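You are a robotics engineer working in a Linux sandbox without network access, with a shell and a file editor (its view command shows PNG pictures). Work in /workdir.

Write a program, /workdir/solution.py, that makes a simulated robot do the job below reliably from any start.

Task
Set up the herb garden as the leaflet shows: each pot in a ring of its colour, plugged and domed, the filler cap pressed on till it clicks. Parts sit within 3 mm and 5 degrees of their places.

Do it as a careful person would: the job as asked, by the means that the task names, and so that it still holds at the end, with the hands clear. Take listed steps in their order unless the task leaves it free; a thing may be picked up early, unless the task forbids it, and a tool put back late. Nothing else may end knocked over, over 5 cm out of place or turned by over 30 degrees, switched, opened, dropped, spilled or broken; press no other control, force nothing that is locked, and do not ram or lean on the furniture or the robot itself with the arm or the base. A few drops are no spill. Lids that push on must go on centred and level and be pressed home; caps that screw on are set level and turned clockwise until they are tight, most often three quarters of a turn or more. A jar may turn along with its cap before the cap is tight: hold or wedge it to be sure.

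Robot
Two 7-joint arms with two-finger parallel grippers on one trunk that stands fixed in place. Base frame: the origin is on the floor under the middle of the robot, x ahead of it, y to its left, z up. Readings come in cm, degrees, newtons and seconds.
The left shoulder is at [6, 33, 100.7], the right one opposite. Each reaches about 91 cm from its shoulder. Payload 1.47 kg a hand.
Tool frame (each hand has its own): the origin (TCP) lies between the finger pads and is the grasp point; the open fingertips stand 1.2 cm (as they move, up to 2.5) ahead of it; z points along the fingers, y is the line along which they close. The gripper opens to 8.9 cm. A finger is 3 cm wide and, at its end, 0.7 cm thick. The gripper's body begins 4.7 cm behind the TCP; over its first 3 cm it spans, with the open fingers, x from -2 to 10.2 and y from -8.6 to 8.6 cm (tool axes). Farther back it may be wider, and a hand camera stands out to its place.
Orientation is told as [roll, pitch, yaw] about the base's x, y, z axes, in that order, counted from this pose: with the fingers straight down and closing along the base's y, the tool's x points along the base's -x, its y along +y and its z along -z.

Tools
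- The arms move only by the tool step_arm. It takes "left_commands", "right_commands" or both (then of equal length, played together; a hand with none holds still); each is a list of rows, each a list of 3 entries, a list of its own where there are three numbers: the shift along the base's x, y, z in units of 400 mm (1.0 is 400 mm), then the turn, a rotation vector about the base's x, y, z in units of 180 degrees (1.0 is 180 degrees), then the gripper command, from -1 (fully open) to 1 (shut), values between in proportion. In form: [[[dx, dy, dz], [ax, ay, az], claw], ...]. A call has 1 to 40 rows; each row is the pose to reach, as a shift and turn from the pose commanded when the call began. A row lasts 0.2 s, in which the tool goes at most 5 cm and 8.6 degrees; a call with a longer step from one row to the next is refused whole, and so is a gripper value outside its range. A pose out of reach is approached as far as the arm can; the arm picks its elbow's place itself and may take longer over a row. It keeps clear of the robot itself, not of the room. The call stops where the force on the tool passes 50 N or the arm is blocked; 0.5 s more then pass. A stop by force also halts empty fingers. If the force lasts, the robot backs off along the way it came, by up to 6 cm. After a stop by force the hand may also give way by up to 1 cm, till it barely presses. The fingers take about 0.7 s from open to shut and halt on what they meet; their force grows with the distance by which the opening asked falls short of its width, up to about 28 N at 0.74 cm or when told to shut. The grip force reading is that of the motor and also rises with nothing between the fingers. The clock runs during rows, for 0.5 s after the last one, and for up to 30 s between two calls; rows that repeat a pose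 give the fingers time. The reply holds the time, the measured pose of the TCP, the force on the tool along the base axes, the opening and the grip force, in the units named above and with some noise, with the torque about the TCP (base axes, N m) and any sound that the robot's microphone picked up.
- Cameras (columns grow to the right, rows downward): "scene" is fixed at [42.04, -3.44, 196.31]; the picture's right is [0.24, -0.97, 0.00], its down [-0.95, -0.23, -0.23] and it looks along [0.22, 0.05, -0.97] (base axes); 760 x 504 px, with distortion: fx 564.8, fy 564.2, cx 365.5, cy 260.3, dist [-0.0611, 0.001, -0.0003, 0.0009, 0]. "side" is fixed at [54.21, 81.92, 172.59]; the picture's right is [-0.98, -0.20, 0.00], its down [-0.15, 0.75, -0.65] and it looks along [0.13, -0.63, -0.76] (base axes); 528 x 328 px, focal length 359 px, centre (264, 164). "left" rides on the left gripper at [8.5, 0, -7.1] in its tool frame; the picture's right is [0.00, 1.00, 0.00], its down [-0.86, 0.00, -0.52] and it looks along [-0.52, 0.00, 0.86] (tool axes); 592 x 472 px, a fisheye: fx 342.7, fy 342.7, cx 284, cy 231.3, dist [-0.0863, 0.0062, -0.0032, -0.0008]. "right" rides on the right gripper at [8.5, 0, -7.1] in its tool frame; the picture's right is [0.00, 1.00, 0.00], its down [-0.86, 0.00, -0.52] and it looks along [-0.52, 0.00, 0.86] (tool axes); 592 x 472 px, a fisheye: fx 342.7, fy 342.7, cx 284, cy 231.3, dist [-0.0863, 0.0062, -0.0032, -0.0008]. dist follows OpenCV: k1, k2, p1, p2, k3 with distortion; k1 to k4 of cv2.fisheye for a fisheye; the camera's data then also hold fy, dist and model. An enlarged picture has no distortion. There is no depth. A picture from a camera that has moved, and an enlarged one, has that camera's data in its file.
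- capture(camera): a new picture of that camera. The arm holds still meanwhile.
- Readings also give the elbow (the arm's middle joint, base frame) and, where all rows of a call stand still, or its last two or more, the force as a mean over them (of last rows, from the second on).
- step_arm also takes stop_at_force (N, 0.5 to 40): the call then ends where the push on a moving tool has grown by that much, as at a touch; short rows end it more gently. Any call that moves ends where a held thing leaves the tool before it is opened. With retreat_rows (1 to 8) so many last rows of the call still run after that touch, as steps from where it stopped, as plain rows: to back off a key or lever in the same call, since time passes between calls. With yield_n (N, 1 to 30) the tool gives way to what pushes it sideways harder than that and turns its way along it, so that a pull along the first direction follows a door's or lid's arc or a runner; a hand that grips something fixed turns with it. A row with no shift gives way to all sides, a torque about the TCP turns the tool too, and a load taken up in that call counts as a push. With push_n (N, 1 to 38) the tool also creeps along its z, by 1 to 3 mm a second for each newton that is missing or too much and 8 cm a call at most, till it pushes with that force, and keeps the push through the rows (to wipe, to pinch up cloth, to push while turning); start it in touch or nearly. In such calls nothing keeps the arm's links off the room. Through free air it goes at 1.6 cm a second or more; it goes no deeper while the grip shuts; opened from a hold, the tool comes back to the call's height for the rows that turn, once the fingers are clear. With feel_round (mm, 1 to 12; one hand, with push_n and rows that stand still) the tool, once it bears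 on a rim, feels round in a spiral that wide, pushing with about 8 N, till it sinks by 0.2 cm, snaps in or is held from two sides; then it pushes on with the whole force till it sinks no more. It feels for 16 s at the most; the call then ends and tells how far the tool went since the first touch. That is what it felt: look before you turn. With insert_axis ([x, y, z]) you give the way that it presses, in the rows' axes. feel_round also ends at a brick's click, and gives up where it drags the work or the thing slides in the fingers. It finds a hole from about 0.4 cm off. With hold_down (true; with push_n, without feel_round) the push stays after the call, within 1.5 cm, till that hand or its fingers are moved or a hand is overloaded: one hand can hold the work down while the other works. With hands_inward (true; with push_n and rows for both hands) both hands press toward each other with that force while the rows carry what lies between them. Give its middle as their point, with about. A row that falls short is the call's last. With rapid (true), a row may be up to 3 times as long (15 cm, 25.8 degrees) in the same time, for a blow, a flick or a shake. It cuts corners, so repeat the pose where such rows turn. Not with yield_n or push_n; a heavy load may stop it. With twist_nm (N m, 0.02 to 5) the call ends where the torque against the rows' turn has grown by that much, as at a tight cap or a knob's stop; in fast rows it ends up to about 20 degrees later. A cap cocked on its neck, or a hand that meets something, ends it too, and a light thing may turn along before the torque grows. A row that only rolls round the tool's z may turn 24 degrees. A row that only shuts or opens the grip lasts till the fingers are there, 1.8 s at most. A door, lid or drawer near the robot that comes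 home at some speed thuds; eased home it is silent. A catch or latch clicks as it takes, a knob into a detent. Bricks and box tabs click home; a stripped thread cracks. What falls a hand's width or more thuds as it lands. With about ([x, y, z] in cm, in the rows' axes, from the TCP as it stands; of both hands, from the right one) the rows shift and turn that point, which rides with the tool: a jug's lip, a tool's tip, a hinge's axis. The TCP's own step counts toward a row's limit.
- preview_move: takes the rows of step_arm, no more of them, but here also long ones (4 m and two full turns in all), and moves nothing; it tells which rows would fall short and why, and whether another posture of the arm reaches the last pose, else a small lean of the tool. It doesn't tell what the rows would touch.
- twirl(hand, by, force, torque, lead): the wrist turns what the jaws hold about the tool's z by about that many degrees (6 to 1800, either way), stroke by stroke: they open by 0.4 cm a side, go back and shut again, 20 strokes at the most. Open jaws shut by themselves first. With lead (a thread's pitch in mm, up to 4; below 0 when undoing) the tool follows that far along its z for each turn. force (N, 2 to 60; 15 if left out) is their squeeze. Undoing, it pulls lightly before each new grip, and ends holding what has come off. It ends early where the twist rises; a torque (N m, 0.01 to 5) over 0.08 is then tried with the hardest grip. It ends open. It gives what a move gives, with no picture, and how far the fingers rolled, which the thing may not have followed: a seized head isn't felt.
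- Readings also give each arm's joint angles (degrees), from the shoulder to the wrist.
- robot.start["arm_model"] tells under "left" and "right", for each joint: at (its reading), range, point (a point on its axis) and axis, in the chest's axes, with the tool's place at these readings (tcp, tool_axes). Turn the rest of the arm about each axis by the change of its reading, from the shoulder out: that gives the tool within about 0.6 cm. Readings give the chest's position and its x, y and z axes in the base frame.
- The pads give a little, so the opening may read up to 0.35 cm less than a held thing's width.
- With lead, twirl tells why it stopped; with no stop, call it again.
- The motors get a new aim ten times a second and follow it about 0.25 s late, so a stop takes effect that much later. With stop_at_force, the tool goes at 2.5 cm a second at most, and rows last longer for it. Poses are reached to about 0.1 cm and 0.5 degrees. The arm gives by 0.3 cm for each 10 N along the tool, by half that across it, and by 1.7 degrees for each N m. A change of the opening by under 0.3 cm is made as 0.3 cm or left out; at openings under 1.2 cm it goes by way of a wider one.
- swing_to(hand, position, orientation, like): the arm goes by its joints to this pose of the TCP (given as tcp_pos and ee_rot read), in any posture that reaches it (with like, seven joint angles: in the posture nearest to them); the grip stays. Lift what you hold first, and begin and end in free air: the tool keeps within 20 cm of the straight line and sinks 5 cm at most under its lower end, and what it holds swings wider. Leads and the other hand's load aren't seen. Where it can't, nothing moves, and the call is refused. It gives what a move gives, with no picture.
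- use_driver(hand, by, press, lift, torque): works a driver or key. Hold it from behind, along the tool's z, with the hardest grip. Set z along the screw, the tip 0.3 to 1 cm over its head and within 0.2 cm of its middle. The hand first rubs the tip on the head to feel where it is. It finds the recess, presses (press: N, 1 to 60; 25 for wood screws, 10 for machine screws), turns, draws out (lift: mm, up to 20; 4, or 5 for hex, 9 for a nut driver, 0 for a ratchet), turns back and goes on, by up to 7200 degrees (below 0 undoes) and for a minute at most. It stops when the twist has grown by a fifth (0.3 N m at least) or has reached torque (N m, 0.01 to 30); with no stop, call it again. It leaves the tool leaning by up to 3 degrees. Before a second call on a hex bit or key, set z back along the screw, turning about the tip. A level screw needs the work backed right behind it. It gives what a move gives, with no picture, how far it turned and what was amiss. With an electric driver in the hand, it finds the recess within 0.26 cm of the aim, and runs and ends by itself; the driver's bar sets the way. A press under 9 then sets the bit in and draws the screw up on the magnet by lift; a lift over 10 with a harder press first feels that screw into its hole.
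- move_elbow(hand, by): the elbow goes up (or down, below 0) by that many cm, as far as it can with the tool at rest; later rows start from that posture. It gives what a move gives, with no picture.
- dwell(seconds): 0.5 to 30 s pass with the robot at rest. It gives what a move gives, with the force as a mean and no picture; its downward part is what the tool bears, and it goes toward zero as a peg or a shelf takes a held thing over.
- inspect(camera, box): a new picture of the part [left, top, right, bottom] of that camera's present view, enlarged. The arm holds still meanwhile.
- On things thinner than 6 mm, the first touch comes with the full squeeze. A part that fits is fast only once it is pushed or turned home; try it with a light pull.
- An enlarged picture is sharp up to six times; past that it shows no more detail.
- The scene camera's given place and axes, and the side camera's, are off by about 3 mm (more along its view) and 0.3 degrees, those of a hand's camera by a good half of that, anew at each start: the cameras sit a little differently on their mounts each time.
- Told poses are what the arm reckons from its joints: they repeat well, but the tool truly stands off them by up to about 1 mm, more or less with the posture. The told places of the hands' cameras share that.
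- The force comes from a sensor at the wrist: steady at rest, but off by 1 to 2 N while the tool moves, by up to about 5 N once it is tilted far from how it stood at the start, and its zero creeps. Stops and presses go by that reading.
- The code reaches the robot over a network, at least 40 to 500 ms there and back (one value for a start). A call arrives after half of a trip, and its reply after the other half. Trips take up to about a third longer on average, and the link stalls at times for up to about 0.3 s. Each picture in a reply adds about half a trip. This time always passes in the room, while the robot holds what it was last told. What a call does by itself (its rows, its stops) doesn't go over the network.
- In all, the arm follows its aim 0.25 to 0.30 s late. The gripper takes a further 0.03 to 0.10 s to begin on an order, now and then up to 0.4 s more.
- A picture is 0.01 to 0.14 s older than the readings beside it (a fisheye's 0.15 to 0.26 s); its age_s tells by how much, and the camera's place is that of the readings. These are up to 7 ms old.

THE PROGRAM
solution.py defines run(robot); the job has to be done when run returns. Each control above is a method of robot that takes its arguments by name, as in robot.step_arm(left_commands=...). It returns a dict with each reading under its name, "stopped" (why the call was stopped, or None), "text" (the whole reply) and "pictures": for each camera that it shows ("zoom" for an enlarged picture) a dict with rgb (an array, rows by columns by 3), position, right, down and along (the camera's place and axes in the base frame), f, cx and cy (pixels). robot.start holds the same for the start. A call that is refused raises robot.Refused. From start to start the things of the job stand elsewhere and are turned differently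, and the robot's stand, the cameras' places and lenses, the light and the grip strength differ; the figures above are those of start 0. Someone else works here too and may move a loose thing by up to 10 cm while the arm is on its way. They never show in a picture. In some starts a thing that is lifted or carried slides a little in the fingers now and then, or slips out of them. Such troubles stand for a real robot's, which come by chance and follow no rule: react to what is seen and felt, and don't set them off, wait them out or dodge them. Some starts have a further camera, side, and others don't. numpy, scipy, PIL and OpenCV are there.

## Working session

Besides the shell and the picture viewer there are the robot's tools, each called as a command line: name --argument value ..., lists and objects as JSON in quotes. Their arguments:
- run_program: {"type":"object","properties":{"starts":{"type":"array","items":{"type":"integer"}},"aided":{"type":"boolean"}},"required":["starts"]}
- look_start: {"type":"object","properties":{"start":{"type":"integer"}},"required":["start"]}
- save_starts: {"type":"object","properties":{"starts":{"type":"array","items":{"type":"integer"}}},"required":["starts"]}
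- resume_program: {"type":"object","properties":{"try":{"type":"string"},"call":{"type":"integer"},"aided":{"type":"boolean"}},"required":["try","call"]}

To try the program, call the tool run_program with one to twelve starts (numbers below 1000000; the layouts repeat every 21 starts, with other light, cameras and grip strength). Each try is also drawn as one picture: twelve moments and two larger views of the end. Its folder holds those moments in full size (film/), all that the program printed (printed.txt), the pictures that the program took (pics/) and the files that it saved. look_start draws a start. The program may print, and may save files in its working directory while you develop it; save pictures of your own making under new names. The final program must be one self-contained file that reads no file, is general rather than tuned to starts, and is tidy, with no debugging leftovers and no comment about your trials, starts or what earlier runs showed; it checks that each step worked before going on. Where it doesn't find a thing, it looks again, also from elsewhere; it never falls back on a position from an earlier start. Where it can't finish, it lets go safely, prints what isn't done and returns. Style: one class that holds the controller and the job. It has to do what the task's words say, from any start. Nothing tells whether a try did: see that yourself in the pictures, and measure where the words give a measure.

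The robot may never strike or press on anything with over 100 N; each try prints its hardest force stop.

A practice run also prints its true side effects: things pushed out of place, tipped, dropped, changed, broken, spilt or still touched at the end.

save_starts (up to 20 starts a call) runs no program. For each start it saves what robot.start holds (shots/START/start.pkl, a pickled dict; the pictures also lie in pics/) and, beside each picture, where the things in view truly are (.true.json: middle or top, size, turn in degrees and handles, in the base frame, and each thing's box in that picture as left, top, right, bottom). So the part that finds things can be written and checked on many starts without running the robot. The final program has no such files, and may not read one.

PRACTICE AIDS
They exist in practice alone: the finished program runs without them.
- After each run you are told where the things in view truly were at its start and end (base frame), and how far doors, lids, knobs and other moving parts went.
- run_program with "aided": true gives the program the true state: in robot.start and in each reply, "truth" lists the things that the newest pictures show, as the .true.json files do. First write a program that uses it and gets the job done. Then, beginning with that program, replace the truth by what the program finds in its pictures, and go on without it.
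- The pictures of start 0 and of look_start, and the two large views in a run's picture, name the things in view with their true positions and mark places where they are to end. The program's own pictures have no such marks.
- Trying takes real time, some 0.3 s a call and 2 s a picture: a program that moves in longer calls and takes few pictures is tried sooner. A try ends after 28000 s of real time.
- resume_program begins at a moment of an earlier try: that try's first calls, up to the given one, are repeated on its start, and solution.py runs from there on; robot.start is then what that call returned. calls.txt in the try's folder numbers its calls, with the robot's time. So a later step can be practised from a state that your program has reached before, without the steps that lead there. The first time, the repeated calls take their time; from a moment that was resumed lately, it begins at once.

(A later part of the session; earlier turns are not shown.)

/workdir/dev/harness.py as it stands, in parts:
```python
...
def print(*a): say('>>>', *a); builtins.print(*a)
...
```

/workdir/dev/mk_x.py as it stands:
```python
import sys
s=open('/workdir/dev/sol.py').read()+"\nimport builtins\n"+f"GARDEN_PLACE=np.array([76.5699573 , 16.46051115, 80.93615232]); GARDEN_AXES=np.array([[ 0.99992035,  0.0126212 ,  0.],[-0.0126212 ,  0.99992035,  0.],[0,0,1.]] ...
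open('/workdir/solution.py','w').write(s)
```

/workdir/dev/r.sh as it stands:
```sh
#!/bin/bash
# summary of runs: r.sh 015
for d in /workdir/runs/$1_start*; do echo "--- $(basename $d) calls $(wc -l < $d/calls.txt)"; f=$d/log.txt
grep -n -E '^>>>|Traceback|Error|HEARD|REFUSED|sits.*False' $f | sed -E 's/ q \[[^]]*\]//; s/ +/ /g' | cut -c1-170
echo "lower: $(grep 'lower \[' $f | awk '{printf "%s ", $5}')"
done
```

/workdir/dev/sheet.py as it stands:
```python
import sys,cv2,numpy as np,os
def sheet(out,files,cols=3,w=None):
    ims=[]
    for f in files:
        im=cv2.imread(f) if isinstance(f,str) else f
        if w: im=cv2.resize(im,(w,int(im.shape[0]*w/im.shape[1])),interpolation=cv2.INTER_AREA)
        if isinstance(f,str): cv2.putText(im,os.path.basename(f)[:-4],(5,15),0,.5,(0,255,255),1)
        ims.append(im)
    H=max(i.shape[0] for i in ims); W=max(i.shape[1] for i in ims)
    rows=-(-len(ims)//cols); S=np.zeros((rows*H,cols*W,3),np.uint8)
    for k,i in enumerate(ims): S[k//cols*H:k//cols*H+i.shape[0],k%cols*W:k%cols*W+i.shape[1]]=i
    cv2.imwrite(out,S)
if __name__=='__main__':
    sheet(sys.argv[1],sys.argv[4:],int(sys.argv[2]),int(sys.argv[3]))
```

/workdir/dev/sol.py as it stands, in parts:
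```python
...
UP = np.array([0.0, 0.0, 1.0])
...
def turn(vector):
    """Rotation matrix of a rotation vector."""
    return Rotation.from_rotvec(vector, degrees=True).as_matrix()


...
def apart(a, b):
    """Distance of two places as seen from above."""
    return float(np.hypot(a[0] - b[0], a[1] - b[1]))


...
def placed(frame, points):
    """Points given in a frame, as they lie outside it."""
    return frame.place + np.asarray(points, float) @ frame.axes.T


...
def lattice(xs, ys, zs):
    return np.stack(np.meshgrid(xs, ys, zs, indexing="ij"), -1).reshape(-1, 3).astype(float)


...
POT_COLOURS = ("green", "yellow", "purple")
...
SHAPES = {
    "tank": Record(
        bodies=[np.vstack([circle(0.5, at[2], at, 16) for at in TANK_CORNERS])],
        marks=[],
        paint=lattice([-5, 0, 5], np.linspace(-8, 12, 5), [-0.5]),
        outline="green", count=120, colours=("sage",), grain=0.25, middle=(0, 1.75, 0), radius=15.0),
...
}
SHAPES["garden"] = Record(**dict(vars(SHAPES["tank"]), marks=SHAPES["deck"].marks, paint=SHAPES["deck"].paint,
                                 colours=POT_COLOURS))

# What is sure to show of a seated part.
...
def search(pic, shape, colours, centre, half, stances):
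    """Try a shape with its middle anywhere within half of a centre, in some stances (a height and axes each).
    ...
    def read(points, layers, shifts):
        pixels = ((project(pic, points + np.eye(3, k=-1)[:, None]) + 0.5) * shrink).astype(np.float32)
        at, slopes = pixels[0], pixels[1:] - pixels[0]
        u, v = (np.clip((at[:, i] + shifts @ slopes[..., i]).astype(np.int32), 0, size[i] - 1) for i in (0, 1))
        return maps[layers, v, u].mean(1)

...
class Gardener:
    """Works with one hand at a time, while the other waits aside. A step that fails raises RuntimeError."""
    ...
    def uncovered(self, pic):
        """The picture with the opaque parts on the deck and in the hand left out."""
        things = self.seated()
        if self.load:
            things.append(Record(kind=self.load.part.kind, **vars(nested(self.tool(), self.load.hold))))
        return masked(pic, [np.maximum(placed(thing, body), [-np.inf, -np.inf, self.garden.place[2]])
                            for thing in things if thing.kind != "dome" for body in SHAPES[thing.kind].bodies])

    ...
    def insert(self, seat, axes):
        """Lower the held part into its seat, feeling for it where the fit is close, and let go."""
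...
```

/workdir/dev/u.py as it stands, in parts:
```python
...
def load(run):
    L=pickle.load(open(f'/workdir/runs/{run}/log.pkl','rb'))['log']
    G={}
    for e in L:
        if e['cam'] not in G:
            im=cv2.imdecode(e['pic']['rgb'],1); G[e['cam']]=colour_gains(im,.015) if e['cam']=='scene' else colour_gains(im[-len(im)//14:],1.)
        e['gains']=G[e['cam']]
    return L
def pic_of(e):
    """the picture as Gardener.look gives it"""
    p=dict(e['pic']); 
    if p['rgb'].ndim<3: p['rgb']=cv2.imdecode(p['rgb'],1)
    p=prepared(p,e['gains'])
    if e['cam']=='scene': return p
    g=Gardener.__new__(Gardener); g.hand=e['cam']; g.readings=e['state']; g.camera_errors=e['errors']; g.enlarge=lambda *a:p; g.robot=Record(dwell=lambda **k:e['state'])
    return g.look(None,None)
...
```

run_program --starts '[200,201,202,203,204,205]' --aided true

```text
start 200: the program ran to its end; ended at 690 s after 566 calls; force stops 0; side effects: none; picture: runs/018_start200/film.png
truly, at the start (base frame, cm): herb garden tank middle [76.2, 18.0, 78.7], turned -90.0 degrees; pot deck middle [78.2, 48.0, 79.3], turned -90.0 degrees; green net pot middle [56.9, 55.5, 78.5], turned 74.0 degrees; peat plug middle [62.1, 28.5, 78.9], turned -90.0 degrees; grow dome middle [61.7, -2.0, 78.7], turned -94.0 degrees; yellow net pot middle [58.0, 39.0, 78.5], turned -90.0 degrees; peat plug middle [57.3, 24.5, 78.9], turned -90.0 degrees; grow dome middle [67.9, -11.2, 78.7], turned 156.0 degrees; purple net pot middle [65.2, 48.0, 78.5], turned -90.0 degrees; peat plug middle [62.2, 22.1, 78.9], turned 11.0 degrees; grow dome middle [59.8, -16.2, 78.7], turned -19.0 degrees; purple net pot middle [65.2, 57.0, 78.5], turned -90.0 degrees; peat plug middle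 [57.3, 16.5, 78.9], turned -90.0 degrees; grow dome middle [67.9, -18.7, 78.7], turned -94.0 degrees; green net pot middle [65.2, 39.0, 78.5], turned -90.0 degrees; peat plug middle [62.1, 12.5, 78.9], turned -90.0 degrees
truly, at the end (base frame, cm): herb garden tank middle [76.2, 18.0, 78.7], turned -90.0 degrees; pot deck middle [76.2, 17.9, 82.1], turned -90.0 degrees; green net pot middle [80.1, 27.4, 80.3], turned 55.0 degrees; peat plug middle [80.2, 27.4, 81.1], turned -89.0 degrees; grow dome middle [80.1, 27.4, 83.6], turned -35.0 degrees; yellow net pot middle [72.3, 12.4, 80.3], turned -101.0 degrees; peat plug middle [72.4, 27.4, 81.1], turned -80.0 degrees; grow dome middle [80.2, 19.9, 83.6], turned -168.0 degrees; purple net pot middle [80.1, 12.4, 80.3], turned -121.0 degrees; peat plug middle [80.2, 19.9, 81.1], turned 10.0 degrees; grow dome middle [72.4, 19.8, 83.6], turned 9.0 degrees; purple net pot middle [72.4, 27.4, 80.3], turned -109.0 degrees; peat plug middle [72.2, 20.0, 81.1], turned -83.0 degrees; grow dome middle [80.1, 12.4, 83.6], turned -75.0 degrees; green net pot middle [72.3, 20.0, 80.3], turned -111.0 degrees; peat plug middle [80.1, 12.4, 81.1], turned -91.0 degrees
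The herb garden is set up.

start 201: the program ran to its end; ended at 770 s after 572 calls; force stops 0; side effects: none; picture: runs/018_start201/film.png
truly, at the start (base frame, cm): herb garden tank middle [81.2, 13.0, 78.7], turned -90.0 degrees; pot deck middle [83.2, 43.0, 79.3], turned -90.0 degrees; green net pot middle [63.0, 52.0, 78.5], turned -90.0 degrees; peat plug middle [65.8, 23.2, 78.9], turned -85.0 degrees; grow dome middle [66.2, -6.5, 78.7], turned -91.0 degrees; yellow net pot middle [63.0, 34.0, 78.5], turned -90.0 degrees; peat plug middle [61.3, 18.8, 78.9], turned -85.0 degrees; grow dome middle [72.8, -14.7, 78.7], turned -85.0 degrees; purple net pot middle [70.2, 43.0, 78.5], turned -90.0 degrees; peat plug middle [66.5, 15.3, 78.9], turned -85.0 degrees; grow dome middle [66.0, -17.3, 78.7], turned -91.0 degrees; purple net pot middle [70.2, 52.0, 78.5], turned -90.0 degrees; peat plug middle [62.0, 10.9, 78.9], turned -85.0 degrees; grow dome middle [72.7, -25.5, 78.7], turned 93.0 degrees; green net pot middle [70.2, 34.0, 78.5], turned -90.0 degrees; peat plug middle [67.1, 7.3, 78.9], turned -85.0 degrees
truly, at the end (base frame, cm): herb garden tank middle [81.1, 13.0, 78.7], turned -90.0 degrees; pot deck middle [81.2, 12.9, 82.1], turned -90.0 degrees; green net pot middle [85.2, 22.5, 80.3], turned -120.0 degrees; peat plug middle [85.1, 22.5, 81.1], turned -85.0 degrees; grow dome middle [85.2, 22.4, 83.6], turned -72.0 degrees; yellow net pot middle [77.3, 7.4, 80.3], turned -90.0 degrees; peat plug middle [77.3, 22.5, 81.1], turned -85.0 degrees; grow dome middle [77.3, 22.6, 83.6], turned -85.0 degrees; purple net pot middle [85.1, 7.4, 80.3], turned -120.0 degrees; peat plug middle [85.1, 15.1, 81.1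], turned -76.0 degrees; grow dome middle [85.1, 15.0, 83.6], turned -61.0 degrees; purple net pot middle [77.3, 22.5, 80.3], turned -120.0 degrees; peat plug middle [77.2, 15.0, 81.1], turned -76.0 degrees; grow dome middle [77.4, 15.0, 83.6], turned 113.0 degrees; green net pot middle [77.3, 15.0, 80.3], turned -100.0 degrees; peat plug middle [85.1, 7.5, 81.1], turned -87.0 degrees
The herb garden is set up.

start 202: the program ran to its end; ended at 833 s after 689 calls; force stops 0; side effects: none; picture: runs/018_start202/film.png
truly, at the start (base frame, cm): herb garden tank middle [76.2, 18.0, 78.7], turned -90.0 degrees; pot deck middle [78.2, 48.0, 79.3], turned -90.0 degrees; green net pot middle [58.0, 57.0, 78.5], turned -90.0 degrees; peat plug middle [62.1, 28.5, 78.9], turned -90.0 degrees; grow dome middle [59.0, -2.0, 78.7], turned -86.0 degrees; yellow net pot middle [58.0, 39.0, 78.5], turned -90.0 degrees; peat plug middle [57.3, 24.5, 78.9], turned -90.0 degrees; grow dome middle [66.8, -7.0, 78.7], turned -86.0 degrees; purple net pot middle [65.2, 48.0, 78.5], turned -90.0 degrees; peat plug middle [62.1, 20.5, 78.9], turned -90.0 degrees; grow dome middle [59.7, -12.8, 78.7], turned -86.0 degrees; purple net pot middle [65.2, 57.0, 78.5], turned -90.0 degrees; peat plug middle [57.3, 16.5, 78.9], turned -90.0 degrees; grow dome middle [67.5, -17.7, 78.7], turned -86.0 degrees; green net pot middle [65.2, 39.0, 78.5], turned -90.0 degrees; peat plug middle [62.1, 12.5, 78.9], turned -90.0 degrees
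truly, at the end (base frame, cm): herb garden tank middle [76.0, 17.9, 78.7], turned -90.0 degrees; pot deck middle [76.0, 17.9, 82.1], turned -90.0 degrees; green net pot middle [80.0, 27.4, 80.3], turned -109.0 degrees; peat plug middle [80.1, 27.3, 81.1], turned -90.0 degrees; grow dome middle [80.0, 27.4, 83.6], turned -56.0 degrees; yellow net pot middle [72.1, 12.5, 80.3], turned -102.0 degrees; peat plug middle [72.1, 27.3, 81.1], turned -76.0 degrees; grow dome middle [72.2, 27.3, 83.6], turned -37.0 degrees; purple net pot middle [80.0, 12.4, 80.3], turned -120.0 degrees; peat plug middle [79.9, 19.8, 81.1], turned -88.0 degrees; grow dome middle [79.9, 19.9, 83.6], turned -56.0 degrees; purple net pot middle [72.2, 27.4, 80.3], turned -110.0 degrees; peat plug middle [72.1, 19.9, 81.1], turned -80.0 degrees; grow dome middle [72.1, 19.9, 83.6], turned -55.0 degrees; green net pot middle [72.2, 19.9, 80.3], turned -110.0 degrees; peat plug middle [80.0, 12.3, 81.1], turned -92.0 degrees
Looking again: the garden can't be found.
Looking again: the garden can't be found.
The herb garden is set up.

start 203: the program ran to its end; ended at 761 s after 596 calls; force stops 0; side effects: none; picture: runs/018_start203/film.png
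truly, at the start (base frame, cm): herb garden tank middle [76.2, 18.0, 78.7], turned -90.0 degrees; pot deck middle [78.2, 48.0, 79.3], turned -90.0 degrees; green net pot middle [58.0, 57.0, 78.5], turned -90.0 degrees; peat plug middle [62.1, 28.5, 78.9], turned -90.0 degrees; grow dome middle [61.1, -2.9, 78.7], turned -7.0 degrees; yellow net pot middle [58.0, 39.0, 78.5], turned -90.0 degrees; peat plug middle [57.3, 24.5, 78.9], turned -90.0 degrees; grow dome middle [67.9, -7.5, 78.7], turned -94.0 degrees; purple net pot middle [65.2, 48.0, 78.5], turned -90.0 degrees; peat plug middle [62.1, 20.5, 78.9], turned -90.0 degrees; grow dome middle [59.7, -10.2, 78.7], turned -68.0 degrees; purple net pot middle [65.2, 57.0, 78.5], turned -90.0 degrees; peat plug middle [57.3, 16.5, 78.9], turned -90.0 degrees; grow dome middle [67.1, -18.3, 78.7], turned -94.0 degrees; green net pot middle [65.6, 37.1, 78.5], turned -177.0 degrees; peat plug middle [62.1, 12.5, 78.9], turned -90.0 degrees
truly, at the end (base frame, cm): herb garden tank middle [76.2, 18.0, 78.7], turned -90.0 degrees; pot deck middle [76.2, 17.9, 82.1], turned -90.0 degrees; green net pot middle [80.2, 27.4, 80.3], turned -106.0 degrees; peat plug middle [80.1, 27.4, 81.1], turned -89.0 degrees; grow dome middle [80.2, 27.4, 83.6], turned 44.0 degrees; yellow net pot middle [72.4, 12.3, 80.3], turned -100.0 degrees; peat plug middle [72.4, 27.4, 81.1], turned -79.0 degrees; grow dome middle [72.4, 27.4, 83.6], turned -44.0 degrees; purple net pot middle [80.2, 12.4, 80.3], turned -121.0 degrees; peat plug middle [80.1, 19.9, 81.1], turned -89.0 degrees; grow dome middle [80.1, 19.9, 83.6], turned -38.0 degrees; purple net pot middle [72.4, 27.4, 80.3], turned -109.0 degrees; peat plug middle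 [72.3, 19.8, 81.1], turned -81.0 degrees; grow dome middle [72.4, 19.9, 83.6], turned -54.0 degrees; green net pot middle [72.4, 19.9, 80.3], turned 173.0 degrees; peat plug middle [80.1, 12.4, 81.1], turned -92.0 degrees
Looking again: the fingers missed the pot.
The herb garden is set up.

start 204: the program ran to its end; ended at 692 s after 570 calls; force stops 0; side effects: none; picture: runs/018_start204/film.png
truly, at the start (base frame, cm): herb garden tank middle [81.2, 8.0, 78.7], turned -90.0 degrees; pot deck middle [81.7, 38.7, 79.3], turned -88.0 degrees; green net pot middle [61.3, 47.0, 78.5], turned -88.0 degrees; peat plug middle [67.1, 18.5, 78.9], turned -90.0 degrees; grow dome middle [64.7, -12.1, 78.7], turned -92.0 degrees; yellow net pot middle [61.9, 29.0, 78.5], turned -88.0 degrees; peat plug middle [57.5, 14.7, 78.5], turned 116.0 degrees; grow dome middle [71.9, -17.8, 78.7], turned -92.0 degrees; purple net pot middle [69.3, 35.2, 78.5], turned 117.0 degrees; peat plug middle [66.7, 12.8, 78.9], turned 178.0 degrees; grow dome middle [64.3, -22.9, 78.7], turned -92.0 degrees; purple net pot middle [68.5, 47.3, 78.5], turned -88.0 degrees; peat plug middle [62.3, 6.5, 78.9], turned -90.0 degrees; grow dome middle [71.5, -28.6, 78.7], turned -92.0 degrees; green net pot middle [69.4, 26.9, 78.5], turned 73.0 degrees; peat plug middle [67.1, 2.5, 78.9], turned -90.0 degrees
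truly, at the end (base frame, cm): herb garden tank middle [81.1, 8.0, 78.7], turned -90.0 degrees; pot deck middle [81.2, 7.9, 82.1], turned -90.0 degrees; green net pot middle [85.2, 17.4, 80.3], turned -108.0 degrees; peat plug middle [85.2, 17.4, 81.1], turned -120.0 degrees; grow dome middle [85.2, 17.4, 83.6], turned -57.0 degrees; yellow net pot middle [77.3, 2.4, 80.3], turned -87.0 degrees; peat plug middle [77.4, 17.5, 81.1], turned 126.0 degrees; grow dome middle [77.3, 17.5, 83.6], turned -43.0 degrees; purple net pot middle [85.1, 2.3, 80.3], turned 97.0 degrees; peat plug middle [85.2, 9.9, 81.1], turned 177.0 degrees; grow dome middle [85.1, 9.9, 83.6], turned -49.0 degrees; purple net pot middle [77.4, 17.4, 80.3], turned -109.0 degrees; peat plug middle [77.4, 9.8, 81.1], turned -80.0 degrees; grow dome middle [77.4, 9.8, 83.6], turned -63.0 degrees; green net pot middle [77.4, 9.9, 80.3], turned 62.0 degrees; peat plug middle [85.1, 2.3, 81.1], turned -81.0 degrees
The herb garden is set up.

start 205: the program ran to its end; ended at 680 s after 566 calls; force stops 0; side effects: none; picture: runs/018_start205/film.png
truly, at the start (base frame, cm): herb garden tank middle [76.2, 8.0, 78.7], turned -90.0 degrees; pot deck middle [77.5, 38.1, 79.3], turned -89.0 degrees; green net pot middle [57.2, 46.9, 78.5], turned -89.0 degrees; peat plug middle [62.8, 16.9, 78.9], turned -91.0 degrees; grow dome middle [61.7, -13.7, 78.7], turned -98.0 degrees; yellow net pot middle [56.7, 27.8, 78.5], turned 42.0 degrees; peat plug middle [57.0, 12.6, 78.9], turned 168.0 degrees; grow dome middle [68.2, -20.1, 78.7], turned -98.0 degrees; purple net pot middle [64.5, 38.0, 78.5], turned -89.0 degrees; peat plug middle [62.7, 8.9, 78.9], turned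 -91.0 degrees; grow dome middle [60.1, -24.4, 78.7], turned -98.0 degrees; purple net pot middle [64.4, 47.0, 78.5], turned -89.0 degrees; peat plug middle [57.8, 5.0, 78.9], turned -91.0 degrees; grow dome middle [67.6, -28.5, 78.7], turned -81.0 degrees; green net pot middle [64.6, 29.0, 78.5], turned -89.0 degrees; peat plug middle [62.5, 0.9, 78.9], turned -91.0 degrees
truly, at the end (base frame, cm): herb garden tank middle [76.2, 7.9, 78.7], turned -90.0 degrees; pot deck middle [76.3, 7.8, 82.1], turned -90.0 degrees; green net pot middle [80.3, 17.3, 80.3], turned -118.0 degrees; peat plug middle [80.4, 17.3, 81.1], turned -82.0 degrees; grow dome middle [80.3, 17.3, 83.6], turned -58.0 degrees; yellow net pot middle [72.4, 2.4, 80.3], turned 50.0 degrees; peat plug middle [72.5, 17.3, 81.1], turned -180.0 degrees; grow dome middle [72.5, 17.4, 83.6], turned -48.0 degrees; purple net pot middle [80.3, 2.3, 80.3], turned -108.0 degrees; peat plug middle [80.3, 9.8, 81.1], turned -93.0 degrees; grow dome middle [80.3, 9.7, 83.6], turned -68.0 degrees; purple net pot middle [72.5, 17.3, 80.3], turned -111.0 degrees; peat plug middle [72.5, 9.8, 81.1], turned -84.0 degrees; grow dome middle [72.5, 9.9, 83.6], turned -31.0 degrees; green net pot middle [72.5, 9.8, 80.3], turned -109.0 degrees; peat plug middle [80.2, 2.2, 81.1], turned -80.0 degrees
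The herb garden is set up.
```

```bash
cd /workdir; bash dev/r.sh 018 | cut -c1-200; grep -n 'identify.*garden' runs/018_start*/log.txt | sed -E 's/ +/ /g' | cut -c1-170
```

```text
--- 018_start200 calls 566
836: press_cap<attempt<fill_seats r [72.5, 7.51, 85.74] w 0.0 21.6 F [-8.4, -6.4, 26.6] t 672.0 HEARD snap 
859:>>> The herb garden is set up.
lower: -0.15 -0.16 -0.14 -0.08 -0.14 -0.17 -0.11 -0.18 -0.14 -0.14 -0.14 -0.15 -0.13 -0.11 -0.10 -0.13 -0.12 -0.08 0.05 0.37 0.42 -0.24 
--- 018_start201 calls 572
834: press_cap<attempt<fill_seats r [77.44, 2.14, 85.7] w 0.0 17.8 F [-9.1, -3.5, 25.9] t 750.0 HEARD snap 
857:>>> The herb garden is set up.
lower: -0.19 -0.11 -0.14 -0.08 -0.10 -0.02 -0.06 -0.03 0.00 0.07 0.04 0.06 -0.05 -0.09 -0.04 -0.04 -0.10 -0.02 -0.17 -0.22 
--- 018_start202 calls 689
837: press_cap<attempt<fill_seats r [72.43, 7.48, 85.72] w 0.0 21.7 F [-4.1, -2.4, 11.3] t 665.0 HEARD snap 
883:>>> Looking again: the garden can't be found.
927:>>> Looking again: the garden can't be found.
967:>>> The herb garden is set up.
lower: -0.20 -0.14 -0.11 -0.04 -0.15 -0.14 -0.05 -0.02 0.07 0.05 0.07 0.04 0.07 0.03 -0.06 0.06 -0.02 0.01 0.23 0.78 0.24 
--- 018_start203 calls 596
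163:>>> Looking again: the fingers missed the pot.
881: press_cap<attempt<fill_seats r [72.53, 7.22, 85.72] w 0.0 21.6 F [-7.8, -6.0, 26.2] t 742.8 HEARD snap 
904:>>> The herb garden is set up.
lower: -0.20 -0.18 -0.16 -0.17 -0.18 -0.22 -0.18 -0.21 -0.14 -0.16 -0.13 -0.11 -0.05 -0.17 -0.13 -0.09 -0.12 -0.15 -0.20 -0.21 
--- 018_start204 calls 570
836: press_cap<attempt<fill_seats r [77.5, -2.77, 85.79] w 0.0 22.0 F [-8.8, -3.4, 26.5] t 674.0 HEARD snap 
859:>>> The herb garden is set up.
lower: -0.18 -0.23 -0.18 -0.10 -0.25 -0.16 -0.14 -0.16 -0.16 -0.19 -0.12 -0.10 -0.10 -0.04 -0.07 -0.08 0.13 -0.11 0.05 0.48 -0.12 
--- 018_start205 calls 566
828: press_cap<attempt<fill_seats r [72.63, -2.57, 85.68] w 0.0 21.9 F [-8.1, -3.8, 19.6] t 662.9 HEARD snap 
851:>>> The herb garden is set up.
lower: -0.16 -0.21 -0.19 -0.17 -0.20 -0.21 -0.12 -0.14 -0.06 -0.11 0.00 -0.10 -0.07 -0.08 -0.01 -0.09 -0.02 -0.11 0.64 -0.26 
runs/018_start200/log.txt:286:== identify [0.1s] garden m 0.86 n 621 [76.4, 16.19, 81.11] lean 0.0 err [0.11, -0.06] dz 0.11 truetilt 0 dyaw -0.2
runs/018_start200/log.txt:523:== identify [0.1s] garden m 0.88 n 630 [76.37, 16.18, 81.11] lean 0.0 err [0.08, -0.07] dz 0.11 truetilt 0 dyaw -0.2
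runs/018_start200/log.txt:754:== identify [0.1s] garden m 0.81 n 585 [76.37, 16.18, 81.17] lean 0.0 err [0.08, -0.07] dz 0.17 truetilt 0 dyaw -0.2
runs/018_start200/log.txt:845:== identify [0.1s] garden m 0.83 n 594 [76.26, 16.14, 81.19] lean 0.0 err [0.08, -0.01] dz 0.19 truetilt 0 dyaw -0.4
runs/018_start201/log.txt:285:== identify [0.1s] garden m 0.85 n 610 [81.24, 11.35, 80.99] lean 0.0 err [0.04, 0.1] dz -0.01 truetilt 0 dyaw -0.1
runs/018_start201/log.txt:522:== identify [0.1s] garden m 0.91 n 656 [81.23, 11.35, 81.04] lean 0.0 err [0.04, 0.1] dz 0.04 truetilt 0 dyaw -0.1
runs/018_start201/log.txt:765:== identify [0.1s] garden m 0.81 n 581 [81.23, 11.35, 81.11] lean 0.0 err [0.03, 0.1] dz 0.11 truetilt 0 dyaw -0.1
runs/018_start201/log.txt:843:== identify [0.1s] garden m 0.78 n 552 [81.13, 11.29, 81.09] lean 0.0 err [-0.05, 0.14] dz 0.09 truetilt 0 dyaw -0.3
runs/018_start202/log.txt:288:== identify [0.1s] garden m 0.83 n 595 [76.07, 16.06, 80.93] lean 0.0 err [-0.04, -0.09] dz -0.07 truetilt 0 dyaw 0.2
runs/018_start202/log.txt:525:== identify [0.1s] garden m 0.86 n 617 [76.09, 16.1, 80.96] lean 0.0 err [-0.02, -0.05] dz -0.04 truetilt 0 dyaw 0.2
runs/018_start202/log.txt:764:== identify [0.1s] garden m 0.72 n 517 [76.08, 16.06, 81.02] lean 0.0 err [-0.03, -0.09] dz 0.02 truetilt 0 dyaw 0.2
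runs/018_start202/log.txt:846:== identify [0.0s] garden m 0.00 n 0 
runs/018_start202/log.txt:882:== identify [0.0s] garden m 0.00 n 0 
runs/018_start202/log.txt:890:== identify [0.0s] garden m 0.00 n 0 
runs/018_start202/log.txt:926:== identify [0.0s] garden m 0.00 n 0 
runs/018_start202/log.txt:934:== identify [0.1s] garden m 0.84 n 602 [75.95, 16.09, 81.06] lean 0.0 err [-0.06, -0.06] dz 0.06 truetilt 0 dyaw 0.3
runs/018_start202/log.txt:953:== identify [0.1s] garden m 0.82 n 590 [75.94, 16.07, 81.06] lean 0.0 err [-0.07, -0.08] dz 0.06 truetilt 0 dyaw 0.3
runs/018_start203/log.txt:169:== identify [0.2s] garden m 0.94 n 673 [76.27, 16.13, 81.13] lean 0.0 err [-0.04, -0.02] dz 0.13 truetilt 0 dyaw 0.2
runs/018_start203/log.txt:339:== identify [0.1s] garden m 0.94 n 674 [76.26, 16.13, 81.13] lean 0.0 err [-0.05, -0.02] dz 0.13 truetilt 0 dyaw 0.2
runs/018_start203/log.txt:576:== identify [0.1s] garden m 0.92 n 659 [76.25, 16.14, 81.11] lean 0.0 err [-0.05, -0.01] dz 0.11 truetilt 0 dyaw 0.2
runs/018_start203/log.txt:813:== identify [0.1s] garden m 0.85 n 608 [76.27, 16.13, 81.16] lean 0.0 err [-0.03, -0.02] dz 0.16 truetilt 0 dyaw 0.1
runs/018_start203/log.txt:890:== identify [0.1s] garden m 0.79 n 565 [76.22, 16.09, 81.19] lean 0.0 err [0.02, -0.06] dz 0.19 truetilt 0 dyaw 0.3
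runs/018_start204/log.txt:287:== identify [0.1s] garden m 0.93 n 669 [81.19, 6.24, 81.08] lean 0.0 err [-0.01, -0.01] dz 0.08 truetilt 0 dyaw -0.1
runs/018_start204/log.txt:524:== identify [0.1s] garden m 0.89 n 642 [81.2, 6.24, 81.06] lean 0.0 err [0.0, -0.01] dz 0.06 truetilt 0 dyaw -0.1
runs/018_start204/log.txt:761:== identify [0.1s] garden m 0.86 n 616 [81.18, 6.25, 81.15] lean 0.0 err [-0.02, 0.0] dz 0.15 truetilt 0 dyaw -0.1
runs/018_start204/log.txt:845:== identify [0.1s] garden m 0.81 n 573 [81.11, 6.18, 81.13] lean 0.0 err [-0.09, 0.03] dz 0.13 truetilt 0 dyaw -0.2
runs/018_start205/log.txt:287:== identify [0.1s] garden m 0.81 n 586 [76.43, 5.93, 81.09] lean 0.0 err [0.14, -0.12] dz 0.09 truetilt 0 dyaw -0.4
runs/018_start205/log.txt:524:== identify [0.1s] garden m 0.78 n 560 [76.41, 5.89, 81.07] lean 0.0 err [0.13, -0.16] dz 0.07 truetilt 0 dyaw -0.4
runs/018_start205/log.txt:761:== identify [0.1s] garden m 0.79 n 536 [76.42, 5.87, 81.12] lean 0.0 err [0.13, -0.18] dz 0.12 truetilt 0 dyaw -0.5
runs/018_start205/log.txt:837:== identify [0.1s] garden m 0.79 n 546 [76.41, 5.92, 81.11] lean 0.0 err [0.13, -0.13] dz 0.11 truetilt 0 dyaw -0.5
```

```bash
cd /workdir; cat > dev/a18.py <<'EOF'
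import sys,time; sys.path.insert(0,'/workdir/dev')
from u import *
for run in sys.argv[1:]:
    L=load(run)
    for i,e in enumerate(L):
        if e['tag'].startswith('find_large<review') and L[i-1]['tag']==e['tag'] and e['cam']!='scene':
            g=Gardener(Record(start={})); g.hand=e['hand']; g.garden=e['garden']; g.seats=[Record(**s) for s in e['seats']]
            pic=pic_of(e); st=[(81.0,turn(y*UP)) for y in range(-30,31,3)]; c=placed(g.garden,SHAPES['garden'].middle)
            out=[]
            for p in (g.uncovered(pic),pic):
                r=search(p,SHAPES['garden'],POT_COLOURS,c,3.5,st); out.append([(round(x.score,2),round(apart(x.place,g.garden.place),1)) for x in r[:2]])
            print(run,i,sum(s.filled for s in g.seats),out)
EOF
python3 dev/a18.py 018_start202 018_start201 018_start205 017_start9 017_start0
```

```text
018_start202 48 6 [[(0.57, 0.3), (0.46, 0.2)], [(0.87, 0.3), (0.72, 0.2)]]
018_start202 86 12 [[(0.62, 0.3), (0.54, 0.2)], [(0.92, 0.1), (0.8, 0.2)]]
018_start202 124 18 [[(0.31, 0.6)], []]
018_start202 142 19 [[(0.33, 0.3)], []]
018_start202 157 19 [[], []]
018_start202 159 19 [[(0.32, 0.4)], []]
018_start202 174 19 [[], []]
018_start202 175 19 [[(0.44, 0.3), (0.31, 0.2)], [(0.31, 0.3)]]
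018_start202 176 19 [[(0.34, 0.3)], []]
018_start202 178 19 [[(0.36, 0.3)], []]
018_start201 48 6 [[(0.6, 0.3), (0.5, 0.3)], [(0.91, 0.1), (0.77, 0.3)]]
018_start201 86 12 [[(0.63, 0.3), (0.53, 0.2)], [(0.93, 0.1), (0.81, 0.2)]]
018_start201 124 18 [[(0.38, 0.3), (0.32, 0.4)], []]
018_start201 142 19 [[(0.33, 0.3), (0.32, 0.4)], []]
018_start205 48 6 [[(0.6, 0.2), (0.49, 0.3)], [(0.92, 0.1), (0.8, 0.1)]]
018_start205 86 12 [[(0.62, 0.2), (0.53, 0.3)], [(0.94, 0.1), (0.83, 0.3)]]
018_start205 124 18 [[(0.37, 0.6)], []]
018_start205 142 19 [[(0.34, 0.7)], []]
017_start9 30 1 [[(0.87, 0.3), (0.69, 0.3)], [(0.92, 0.3), (0.72, 0.3)]]
017_start9 64 6 [[(0.6, 0.3), (0.51, 0.2)], [(0.9, 0.1), (0.77, 0.2)]]
017_start9 84 7 [[(0.6, 0.3), (0.47, 0.4)], [(0.89, 0.3), (0.76, 0.4)]]
017_start9 132 12 [[(0.62, 0.3), (0.51, 0.4)], [(0.92, 0.1), (0.78, 0.4)]]
017_start9 160 15 [[(0.54, 0.3), (0.4, 0.3)], [(0.59, 0.3), (0.47, 0.2)]]
017_start9 198 17 [[(0.42, 0.4), (0.35, 0.2)], [(0.35, 0.4)]]
017_start9 216 18 [[(0.36, 0.3)], []]
017_start9 234 19 [[(0.34, 0.3), (0.31, 0.3)], []]
017_start0 30 1 [[(0.88, 0.3), (0.71, 0.4)], [(0.93, 0.3), (0.76, 0.4)]]
017_start0 58 1 [[(0.88, 0.1), (0.7, 0.3)], [(0.92, 0.1), (0.75, 0.2)]]
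017_start0 106 6 [[(0.61, 0.3), (0.49, 0.2)], [(0.93, 0.1), (0.79, 0.2)]]
017_start0 122 6 [[(0.6, 0.3), (0.47, 0.2)], [(0.86, 0.3), (0.77, 0.2)]]
017_start0 162 12 [[(0.63, 0.3), (0.5, 0.3)], [(0.94, 0.1), (0.8, 0.3)]]
017_start0 182 13 [[(0.62, 0.3), (0.5, 0.2)], [(0.86, 0.3), (0.74, 0.3)]]
017_start0 232 18 [[(0.38, 0.1), (0.33, 0.1)], []]
017_start0 248 18 [[(0.39, 0.1), (0.35, 0.4)], []]
017_start0 280 19 [[(0.38, 0.3), (0.35, 0.3)], []]
```

```bash
cd /workdir; python3 - <<'EOF'
s=open('/workdir/dev/sol.py').read()
a='''SHAPES["garden"] = Record(**dict(vars(SHAPES["tank"]), marks=SHAPES["deck"].marks, paint=SHAPES["deck"].paint,
                                 colours=POT_COLOURS))
'''
b='''SHAPES["garden"] = Record(**dict(vars(SHAPES["tank"]), marks=SHAPES["deck"].marks, colours=("pale",), paint=np.vstack(
    [lattice([0, 3, 6], [-10.3, -8.3], [0]), lattice([-7], [-7, 0, 7.5, 14], [0])])))
'''
assert a in s
open('/workdir/dev/sol.py','w').write(s.replace(a,b))
EOF
cat > dev/a18.py <<'EOF'
import sys,time; sys.path.insert(0,'/workdir/dev')
from u import *
for run in sys.argv[1:]:
    L=load(run)
    for i,e in enumerate(L):
        big=e['cam']=='scene' and 'find_large<review' in e['tag']
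        if big or e['tag'].startswith('find_large<review') and L[i-1]['tag']==e['tag'] and e['cam']!='scene':
            g=Gardener(Record(start={})); g.hand=e['hand']; g.garden=e['garden']; g.seats=[Record(**s) for s in e['seats']]
            pic=pic_of(e); st=[(81.0,turn(y*UP)) for y in range(-30,31,3)]; c=placed(g.garden,SHAPES['garden'].middle)
            t=time.time()
            r=search(pic,SHAPES['garden'],['pale'],np.array([72,6,78.]),60,st) if big else search(g.uncovered(pic),SHAPES['garden'],['pale'],c,3.5,st)
            far=[x for x in r if apart(x.place,g.garden.place)>2]
            print(run,i,e['cam'],sum(s.filled for s in g.seats),[(round(x.score,2),round(apart(x.place,g.garden.place),1)) for x in r[:2]+far[:1]],round(time.time()-t,1))
EOF
python3 dev/a18.py 018_start202 018_start201 018_start205 017_start9 017_start0
```

```text
018_start202 48 left 6 [(0.85, 0.3), (0.77, 0.2), (0.41, 3.0)] 0.0
018_start202 86 left 12 [(0.92, 0.1), (0.84, 0.4), (0.45, 2.5)] 0.0
018_start202 124 left 18 [(0.85, 0.3), (0.77, 0.2), (0.47, 2.5)] 0.0
018_start202 142 left 19 [(0.84, 0.1), (0.76, 0.3), (0.39, 3.0)] 0.0
018_start202 143 scene 19 [(0.91, 0.4), (0.9, 0.5), (0.7, 7.5)] 2.0
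018_start202 157 right 19 [] 0.0
018_start202 159 left 19 [(0.84, 0.3), (0.76, 0.4), (0.4, 2.6)] 0.0
018_start202 160 scene 19 [(0.91, 0.4), (0.9, 0.5), (0.71, 7.5)] 2.0
018_start202 174 right 19 [] 0.0
018_start202 175 left 19 [(0.83, 0.1), (0.75, 0.2), (0.4, 2.7)] 0.0
018_start202 176 left 19 [(0.85, 0.3), (0.76, 0.2), (0.39, 2.6)] 0.0
018_start202 178 left 19 [(0.85, 0.1), (0.78, 0.2), (0.42, 2.7)] 0.0
018_start201 48 left 6 [(0.91, 0.1), (0.82, 0.3), (0.44, 2.9)] 0.0
018_start201 86 left 12 [(0.95, 0.1), (0.87, 0.3), (0.48, 2.9)] 0.0
018_start201 124 left 18 [(0.9, 0.1), (0.81, 0.2), (0.46, 2.9)] 0.0
018_start201 142 left 19 [(0.88, 0.3), (0.8, 0.4), (0.42, 2.9)] 0.0
018_start205 48 left 6 [(0.92, 0.1), (0.84, 0.3), (0.39, 2.1)] 0.0
018_start205 86 left 12 [(0.96, 0.1), (0.89, 0.3), (0.46, 2.9)] 0.0
018_start205 124 left 18 [(0.88, 0.3), (0.81, 0.2), (0.43, 2.7)] 0.0
018_start205 142 left 19 [(0.88, 0.3), (0.82, 0.2), (0.39, 2.7)] 0.0
017_start9 30 left 1 [(0.92, 0.3), (0.88, 0.3), (0.5, 2.4)] 0.0
017_start9 64 left 6 [(0.9, 0.1), (0.81, 0.3), (0.43, 2.2)] 0.0
017_start9 84 left 7 [(0.89, 0.1), (0.81, 0.4), (0.4, 2.7)] 0.0
017_start9 132 left 12 [(0.94, 0.1), (0.85, 0.2), (0.45, 2.6)] 0.0
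017_start9 160 left 15 [(0.89, 0.1), (0.82, 0.3), (0.4, 2.5)] 0.0
017_start9 198 left 17 [(0.88, 0.1), (0.8, 0.4), (0.43, 2.2)] 0.0
017_start9 216 left 18 [(0.87, 0.3), (0.8, 0.3), (0.42, 2.6)] 0.0
017_start9 234 left 19 [(0.87, 0.1), (0.77, 0.1), (0.4, 3.0)] 0.0
017_start0 30 left 1 [(0.93, 0.3), (0.88, 0.4), (0.47, 2.6)] 0.0
017_start0 58 left 1 [(0.92, 0.1), (0.88, 0.4), (0.47, 2.5)] 0.0
017_start0 106 left 6 [(0.93, 0.1), (0.83, 0.2), (0.44, 2.5)] 0.0
017_start0 122 left 6 [(0.89, 0.3), (0.8, 0.4), (0.45, 2.6)] 0.0
017_start0 162 left 12 [(0.96, 0.1), (0.87, 0.3), (0.46, 2.8)] 0.0
017_start0 182 left 13 [(0.95, 0.1), (0.86, 0.3), (0.49, 2.2)] 0.0
017_start0 232 left 18 [(0.91, 0.1), (0.83, 0.1), (0.43, 2.6)] 0.0
017_start0 248 left 18 [(0.9, 0.1), (0.81, 0.1), (0.42, 3.1)] 0.0
017_start0 280 left 19 [(0.91, 0.1), (0.84, 0.3), (0.41, 2.9)] 0.0
```

```bash
cd /workdir; cat > dev/margins.py <<'EOF'
import sys,re,glob,collections,numpy as np
D=collections.defaultdict(list)
for pat in sys.argv[1:]:
  for f in sorted(glob.glob(f'/workdir/runs/{pat}_start*/log.txt')):
    run=f.split('/')[-2]; prev=''; kind=None
    for n,l in enumerate(open(f),1):
        tag=f'{run}:{n}'
        m=re.match(r'== identify \S+ (\w+) m ([\d.]+)',l)
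        if m: D['identify '+m[1]].append((float(m[2]),tag)); kind=m[1]
        m=re.match(r'\s+fit (\w+)<(\w+)\S* (\w+) m ([\d.]+) n \d+ moved \[([^]]*)\]',l)
        if m:
            v=np.array(eval(m[5])); k=f'{m[1]}<{m[2]} {m[3]}'
            D[k+' m'].append((float(m[4]),tag))
            if m[1]=='sits': D[k+' xy'].append((round(float(np.hypot(*v[:2])),2),tag)); D[k+' z'].append((v[2],tag))
            e=re.search(r'err \[([^]]*)\] dz (\S+)',l)
            if e and m[1] in('measure','refit_hold','refit_garden'): D[k+' err'].append((round(float(np.hypot(*eval(e[1]))),2),tag))
        m=re.match(r'== choose \S+ (\w+)',l)
        if m: kind=m[1]
        m=re.match(r'== lower \S+ dz (\S+)',l)
        if m and ('insert' in prev or 'seat_deck' in prev): D['lower '+kind].append((float(m[1]),tag))
        m=re.match(r'\s+take<\S+ [lr] \[[^]]*\] w (\S+) (\S+)',l)
        if m and float(m[2])>3: D['width '+kind].append((float(m[1]),tag)); D['grip '+kind].append((float(m[2]),tag))
        if l.startswith('  ') and '<' in l and not l.startswith(('    ','  PIC')): prev=l.split()[0]
for k in sorted(D):
    v=sorted(D[k]); x=[a for a,_ in v]
    print(f'{k:42s} n {len(x):3d}  min {x[0]:.2f} {x[1%len(x)]:.2f} q10 {np.quantile(x,.1):.2f} med {np.median(x):.2f} q90 {np.quantile(x,.9):.2f} max {x[-2%len(x)]:.2f} {x[-1]:.2f}  {v[0][1][4:]} {v[-1][1][4:]}')
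EOF
python3 dev/margins.py 018
```

```text
calibrate<park None m                      n  12  min 0.71 0.72 q10 0.72 med 0.78 q90 0.82 max 0.82 0.87  start202:8 start201:8
grip cap                                   n   6  min 16.50 18.20 q10 17.35 med 18.55 q90 18.60 max 18.60 18.60  start202:803 start205:800
grip deck                                  n   6  min 18.70 22.40 q10 20.55 med 25.25 q90 28.00 max 27.90 28.10  start201:28 start203:28
grip dome                                  n  36  min 6.10 6.70 q10 6.95 med 10.05 q90 13.75 max 14.10 14.40  start203:717 start204:700
grip plug                                  n  36  min 6.70 6.80 q10 7.25 med 8.10 q90 10.35 max 11.40 11.70  start203:550 start204:466
grip pot                                   n  36  min 8.80 9.10 q10 10.00 med 11.05 q90 13.35 max 14.70 15.20  start205:163 start204:228
identify cap                               n   6  min 0.98 0.99 q10 0.98 med 0.99 q90 1.00 max 1.00 1.00  start204:794 start201:798
identify deck                              n  12  min 0.79 0.93 q10 0.93 med 0.97 q90 1.00 max 1.00 1.00  start203:23 start202:52
identify dome                              n  38  min 0.64 0.64 q10 0.66 med 0.74 q90 0.80 max 0.81 0.83  start202:597 start200:562
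identify garden                            n  30  min 0.00 0.00 q10 0.00 med 0.82 q90 0.92 max 0.94 0.94  start202:846 start203:339
identify plug                              n  36  min 0.80 0.85 q10 0.96 med 0.98 q90 0.98 max 0.99 0.99  start202:365 start203:512
identify pot                               n  38  min 0.66 0.75 q10 0.87 med 0.92 q90 0.94 max 0.95 0.95  start203:306 start202:91
identify tank                              n   6  min 0.93 0.95 q10 0.94 med 0.97 q90 1.00 max 1.00 1.00  start202:15 start204:15
lower cap                                  n  10  min -0.26 -0.24 q10 -0.24 med 0.06 q90 0.51 max 0.48 0.78  start205:816 start202:819
lower deck                                 n   6  min -0.20 -0.20 q10 -0.20 med -0.18 q90 -0.15 max -0.16 -0.15  start202:45 start200:45
lower dome                                 n  36  min -0.20 -0.17 q10 -0.14 med -0.08 q90 0.06 max 0.23 0.64  start203:798 start205:746
lower plug                                 n  36  min -0.21 -0.19 q10 -0.16 med -0.10 q90 0.07 max 0.07 0.07  start203:404 start202:513
lower pot                                  n  36  min -0.25 -0.23 q10 -0.21 med -0.15 q90 -0.07 max -0.04 -0.02  start204:209 start201:240
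measure<fill cap m                         n   6  min 0.99 0.99 q10 0.99 med 0.99 q90 1.00 max 1.00 1.00  start203:847 start202:798
measure<fill dome err                      n  24  min 0.02 0.04 q10 0.04 med 0.09 q90 0.22 max 0.22 0.23  start203:712 start205:660
measure<fill dome m                        n  36  min 0.64 0.65 q10 0.69 med 0.74 q90 0.81 max 0.82 0.84  start202:695 start200:563
measure<fill plug err                      n  30  min 0.00 0.00 q10 0.01 med 0.06 q90 0.11 max 0.15 0.16  start202:430 start205:429
measure<fill plug m                        n  36  min 0.90 0.91 q10 0.97 med 0.98 q90 0.99 max 0.99 0.99  start202:366 start203:513
measure<fill pot err                       n  30  min 0.01 0.02 q10 0.02 med 0.07 q90 0.16 max 0.20 0.22  start203:243 start205:255
measure<fill pot m                         n  37  min 0.70 0.70 q10 0.88 med 0.92 q90 0.94 max 0.95 0.96  start205:223 start201:124
refit_garden<insert garden err             n 114  min 0.01 0.01 q10 0.03 med 0.09 q90 0.15 max 0.20 0.21  start200:608 start201:814
refit_garden<insert garden m               n 114  min 0.56 0.60 q10 0.68 med 0.82 q90 0.91 max 0.98 0.99  start205:810 start201:234
refit_hold<insert cap m                    n   6  min 0.38 0.45 q10 0.42 med 0.55 q90 0.89 max 0.85 0.93  start200:804 start205:811
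refit_hold<insert dome err                 n  24  min 0.01 0.01 q10 0.02 med 0.06 q90 0.12 max 0.13 0.13  start204:610 start205:642
refit_hold<insert dome m                   n  36  min 0.27 0.39 q10 0.42 med 0.54 q90 0.63 max 0.64 0.70  start205:741 start203:758
refit_hold<insert plug err                 n  30  min 0.01 0.02 q10 0.03 med 0.06 q90 0.12 max 0.13 0.14  start203:463 start205:475
refit_hold<insert plug m                   n  36  min 0.52 0.59 q10 0.66 med 0.74 q90 0.80 max 0.82 0.88  start202:444 start203:399
refit_hold<insert pot err                  n  30  min 0.01 0.02 q10 0.02 med 0.06 q90 0.09 max 0.12 0.12  start202:237 start205:204
refit_hold<insert pot m                    n  36  min 0.75 0.76 q10 0.85 med 0.91 q90 0.94 max 0.96 0.97  start201:235 start200:106
refit_hold<seat_deck deck err              n   6  min 0.09 0.12 q10 0.10 med 0.12 q90 0.16 max 0.14 0.18  start204:34 start205:34
refit_hold<seat_deck deck m                n   6  min 0.94 0.95 q10 0.94 med 0.96 q90 1.00 max 1.00 1.00  start203:34 start201:34
sits<fill cap m                            n   6  min 1.00 1.00 q10 1.00 med 1.00 q90 1.00 max 1.00 1.00  start200:827 start205:820
sits<fill cap xy                           n   6  min 0.02 0.05 q10 0.04 med 0.07 q90 0.14 max 0.10 0.17  start204:827 start202:830
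sits<fill cap z                            n   6  min -0.09 -0.08 q10 -0.08 med -0.07 q90 -0.02 max -0.05 0.02  start205:820 start202:830
sits<fill dome m                           n  36  min 0.62 0.67 q10 0.69 med 0.90 q90 1.00 max 1.00 1.00  start203:671 start205:715
sits<fill dome xy                          n  36  min 0.00 0.01 q10 0.02 med 0.09 q90 0.14 max 0.16 0.16  start204:587 start205:683
sits<fill dome z                           n  36  min -0.05 -0.04 q10 -0.04 med 0.00 q90 0.02 max 0.02 0.03  start203:671 start202:653
sits<fill plug m                           n  36  min 0.85 0.85 q10 0.89 med 0.93 q90 0.97 max 0.97 1.00  start201:514 start201:482
sits<fill plug xy                          n  36  min 0.02 0.02 q10 0.03 med 0.09 q90 0.14 max 0.18 0.18  start202:453 start204:516
sits<fill plug z                           n  36  min -0.03 -0.03 q10 -0.02 med 0.02 q90 0.07 max 0.08 0.09  start203:440 start201:450
sits<fill pot m                            n  36  min 0.74 0.78 q10 0.78 med 0.81 q90 0.90 max 0.93 0.95  start204:279 start201:244
sits<fill pot xy                           n  36  min 0.02 0.02 q10 0.04 med 0.07 q90 0.11 max 0.12 0.12  start201:244 start205:148
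sits<fill pot z                            n  36  min -0.05 -0.04 q10 -0.03 med 0.01 q90 0.04 max 0.06 0.06  start205:115 start202:213
sits<review dome m                         n  78  min 0.60 0.62 q10 0.70 med 0.85 q90 1.00 max 1.00 1.00  start202:954 start205:844
sits<review dome xy                        n  78  min 0.00 0.01 q10 0.04 med 0.09 q90 0.14 max 0.17 0.17  start203:818 start204:768
sits<review dome z                         n  78  min -0.14 -0.12 q10 -0.09 med -0.05 q90 -0.01 max 0.00 0.01  start203:897 start202:773
sits<review plug m                         n  36  min 0.64 0.72 q10 0.79 med 0.85 q90 0.93 max 0.96 0.97  start202:530 start203:583
sits<review plug xy                        n  36  min 0.02 0.02 q10 0.04 med 0.09 q90 0.15 max 0.16 0.17  start202:532 start200:534
sits<review plug z                         n  36  min -0.12 -0.10 q10 -0.09 med -0.01 q90 0.05 max 0.07 0.11  start204:527 start200:524
sits<review pot m                          n  38  min 0.84 0.86 q10 0.88 med 0.91 q90 0.97 max 0.98 0.99  start200:295 start204:298
sits<review pot xy                         n  38  min 0.04 0.04 q10 0.05 med 0.08 q90 0.10 max 0.12 0.13  start200:287 start204:288
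sits<review pot z                          n  38  min -0.16 -0.16 q10 -0.15 med -0.10 q90 -0.05 max -0.03 -0.02  start202:293 start200:291
width cap                                  n   6  min 3.00 3.00 q10 3.00 med 3.06 q90 3.09 max 3.08 3.10  start202:803 start200:793
width deck                                 n   6  min 2.00 2.04 q10 2.02 med 2.05 q90 2.08 max 2.07 2.09  start201:28 start205:28
width dome                                 n  36  min 4.82 4.83 q10 4.86 med 4.93 q90 4.97 max 4.98 5.00  start200:728 start205:665
width plug                                 n  36  min 3.04 3.04 q10 3.08 med 3.12 q90 3.15 max 3.17 3.17  start201:336 start205:498
width pot                                  n  36  min 4.10 4.12 q10 4.14 med 4.16 q90 4.20 max 4.25 4.25  start203:216 start205:228
```

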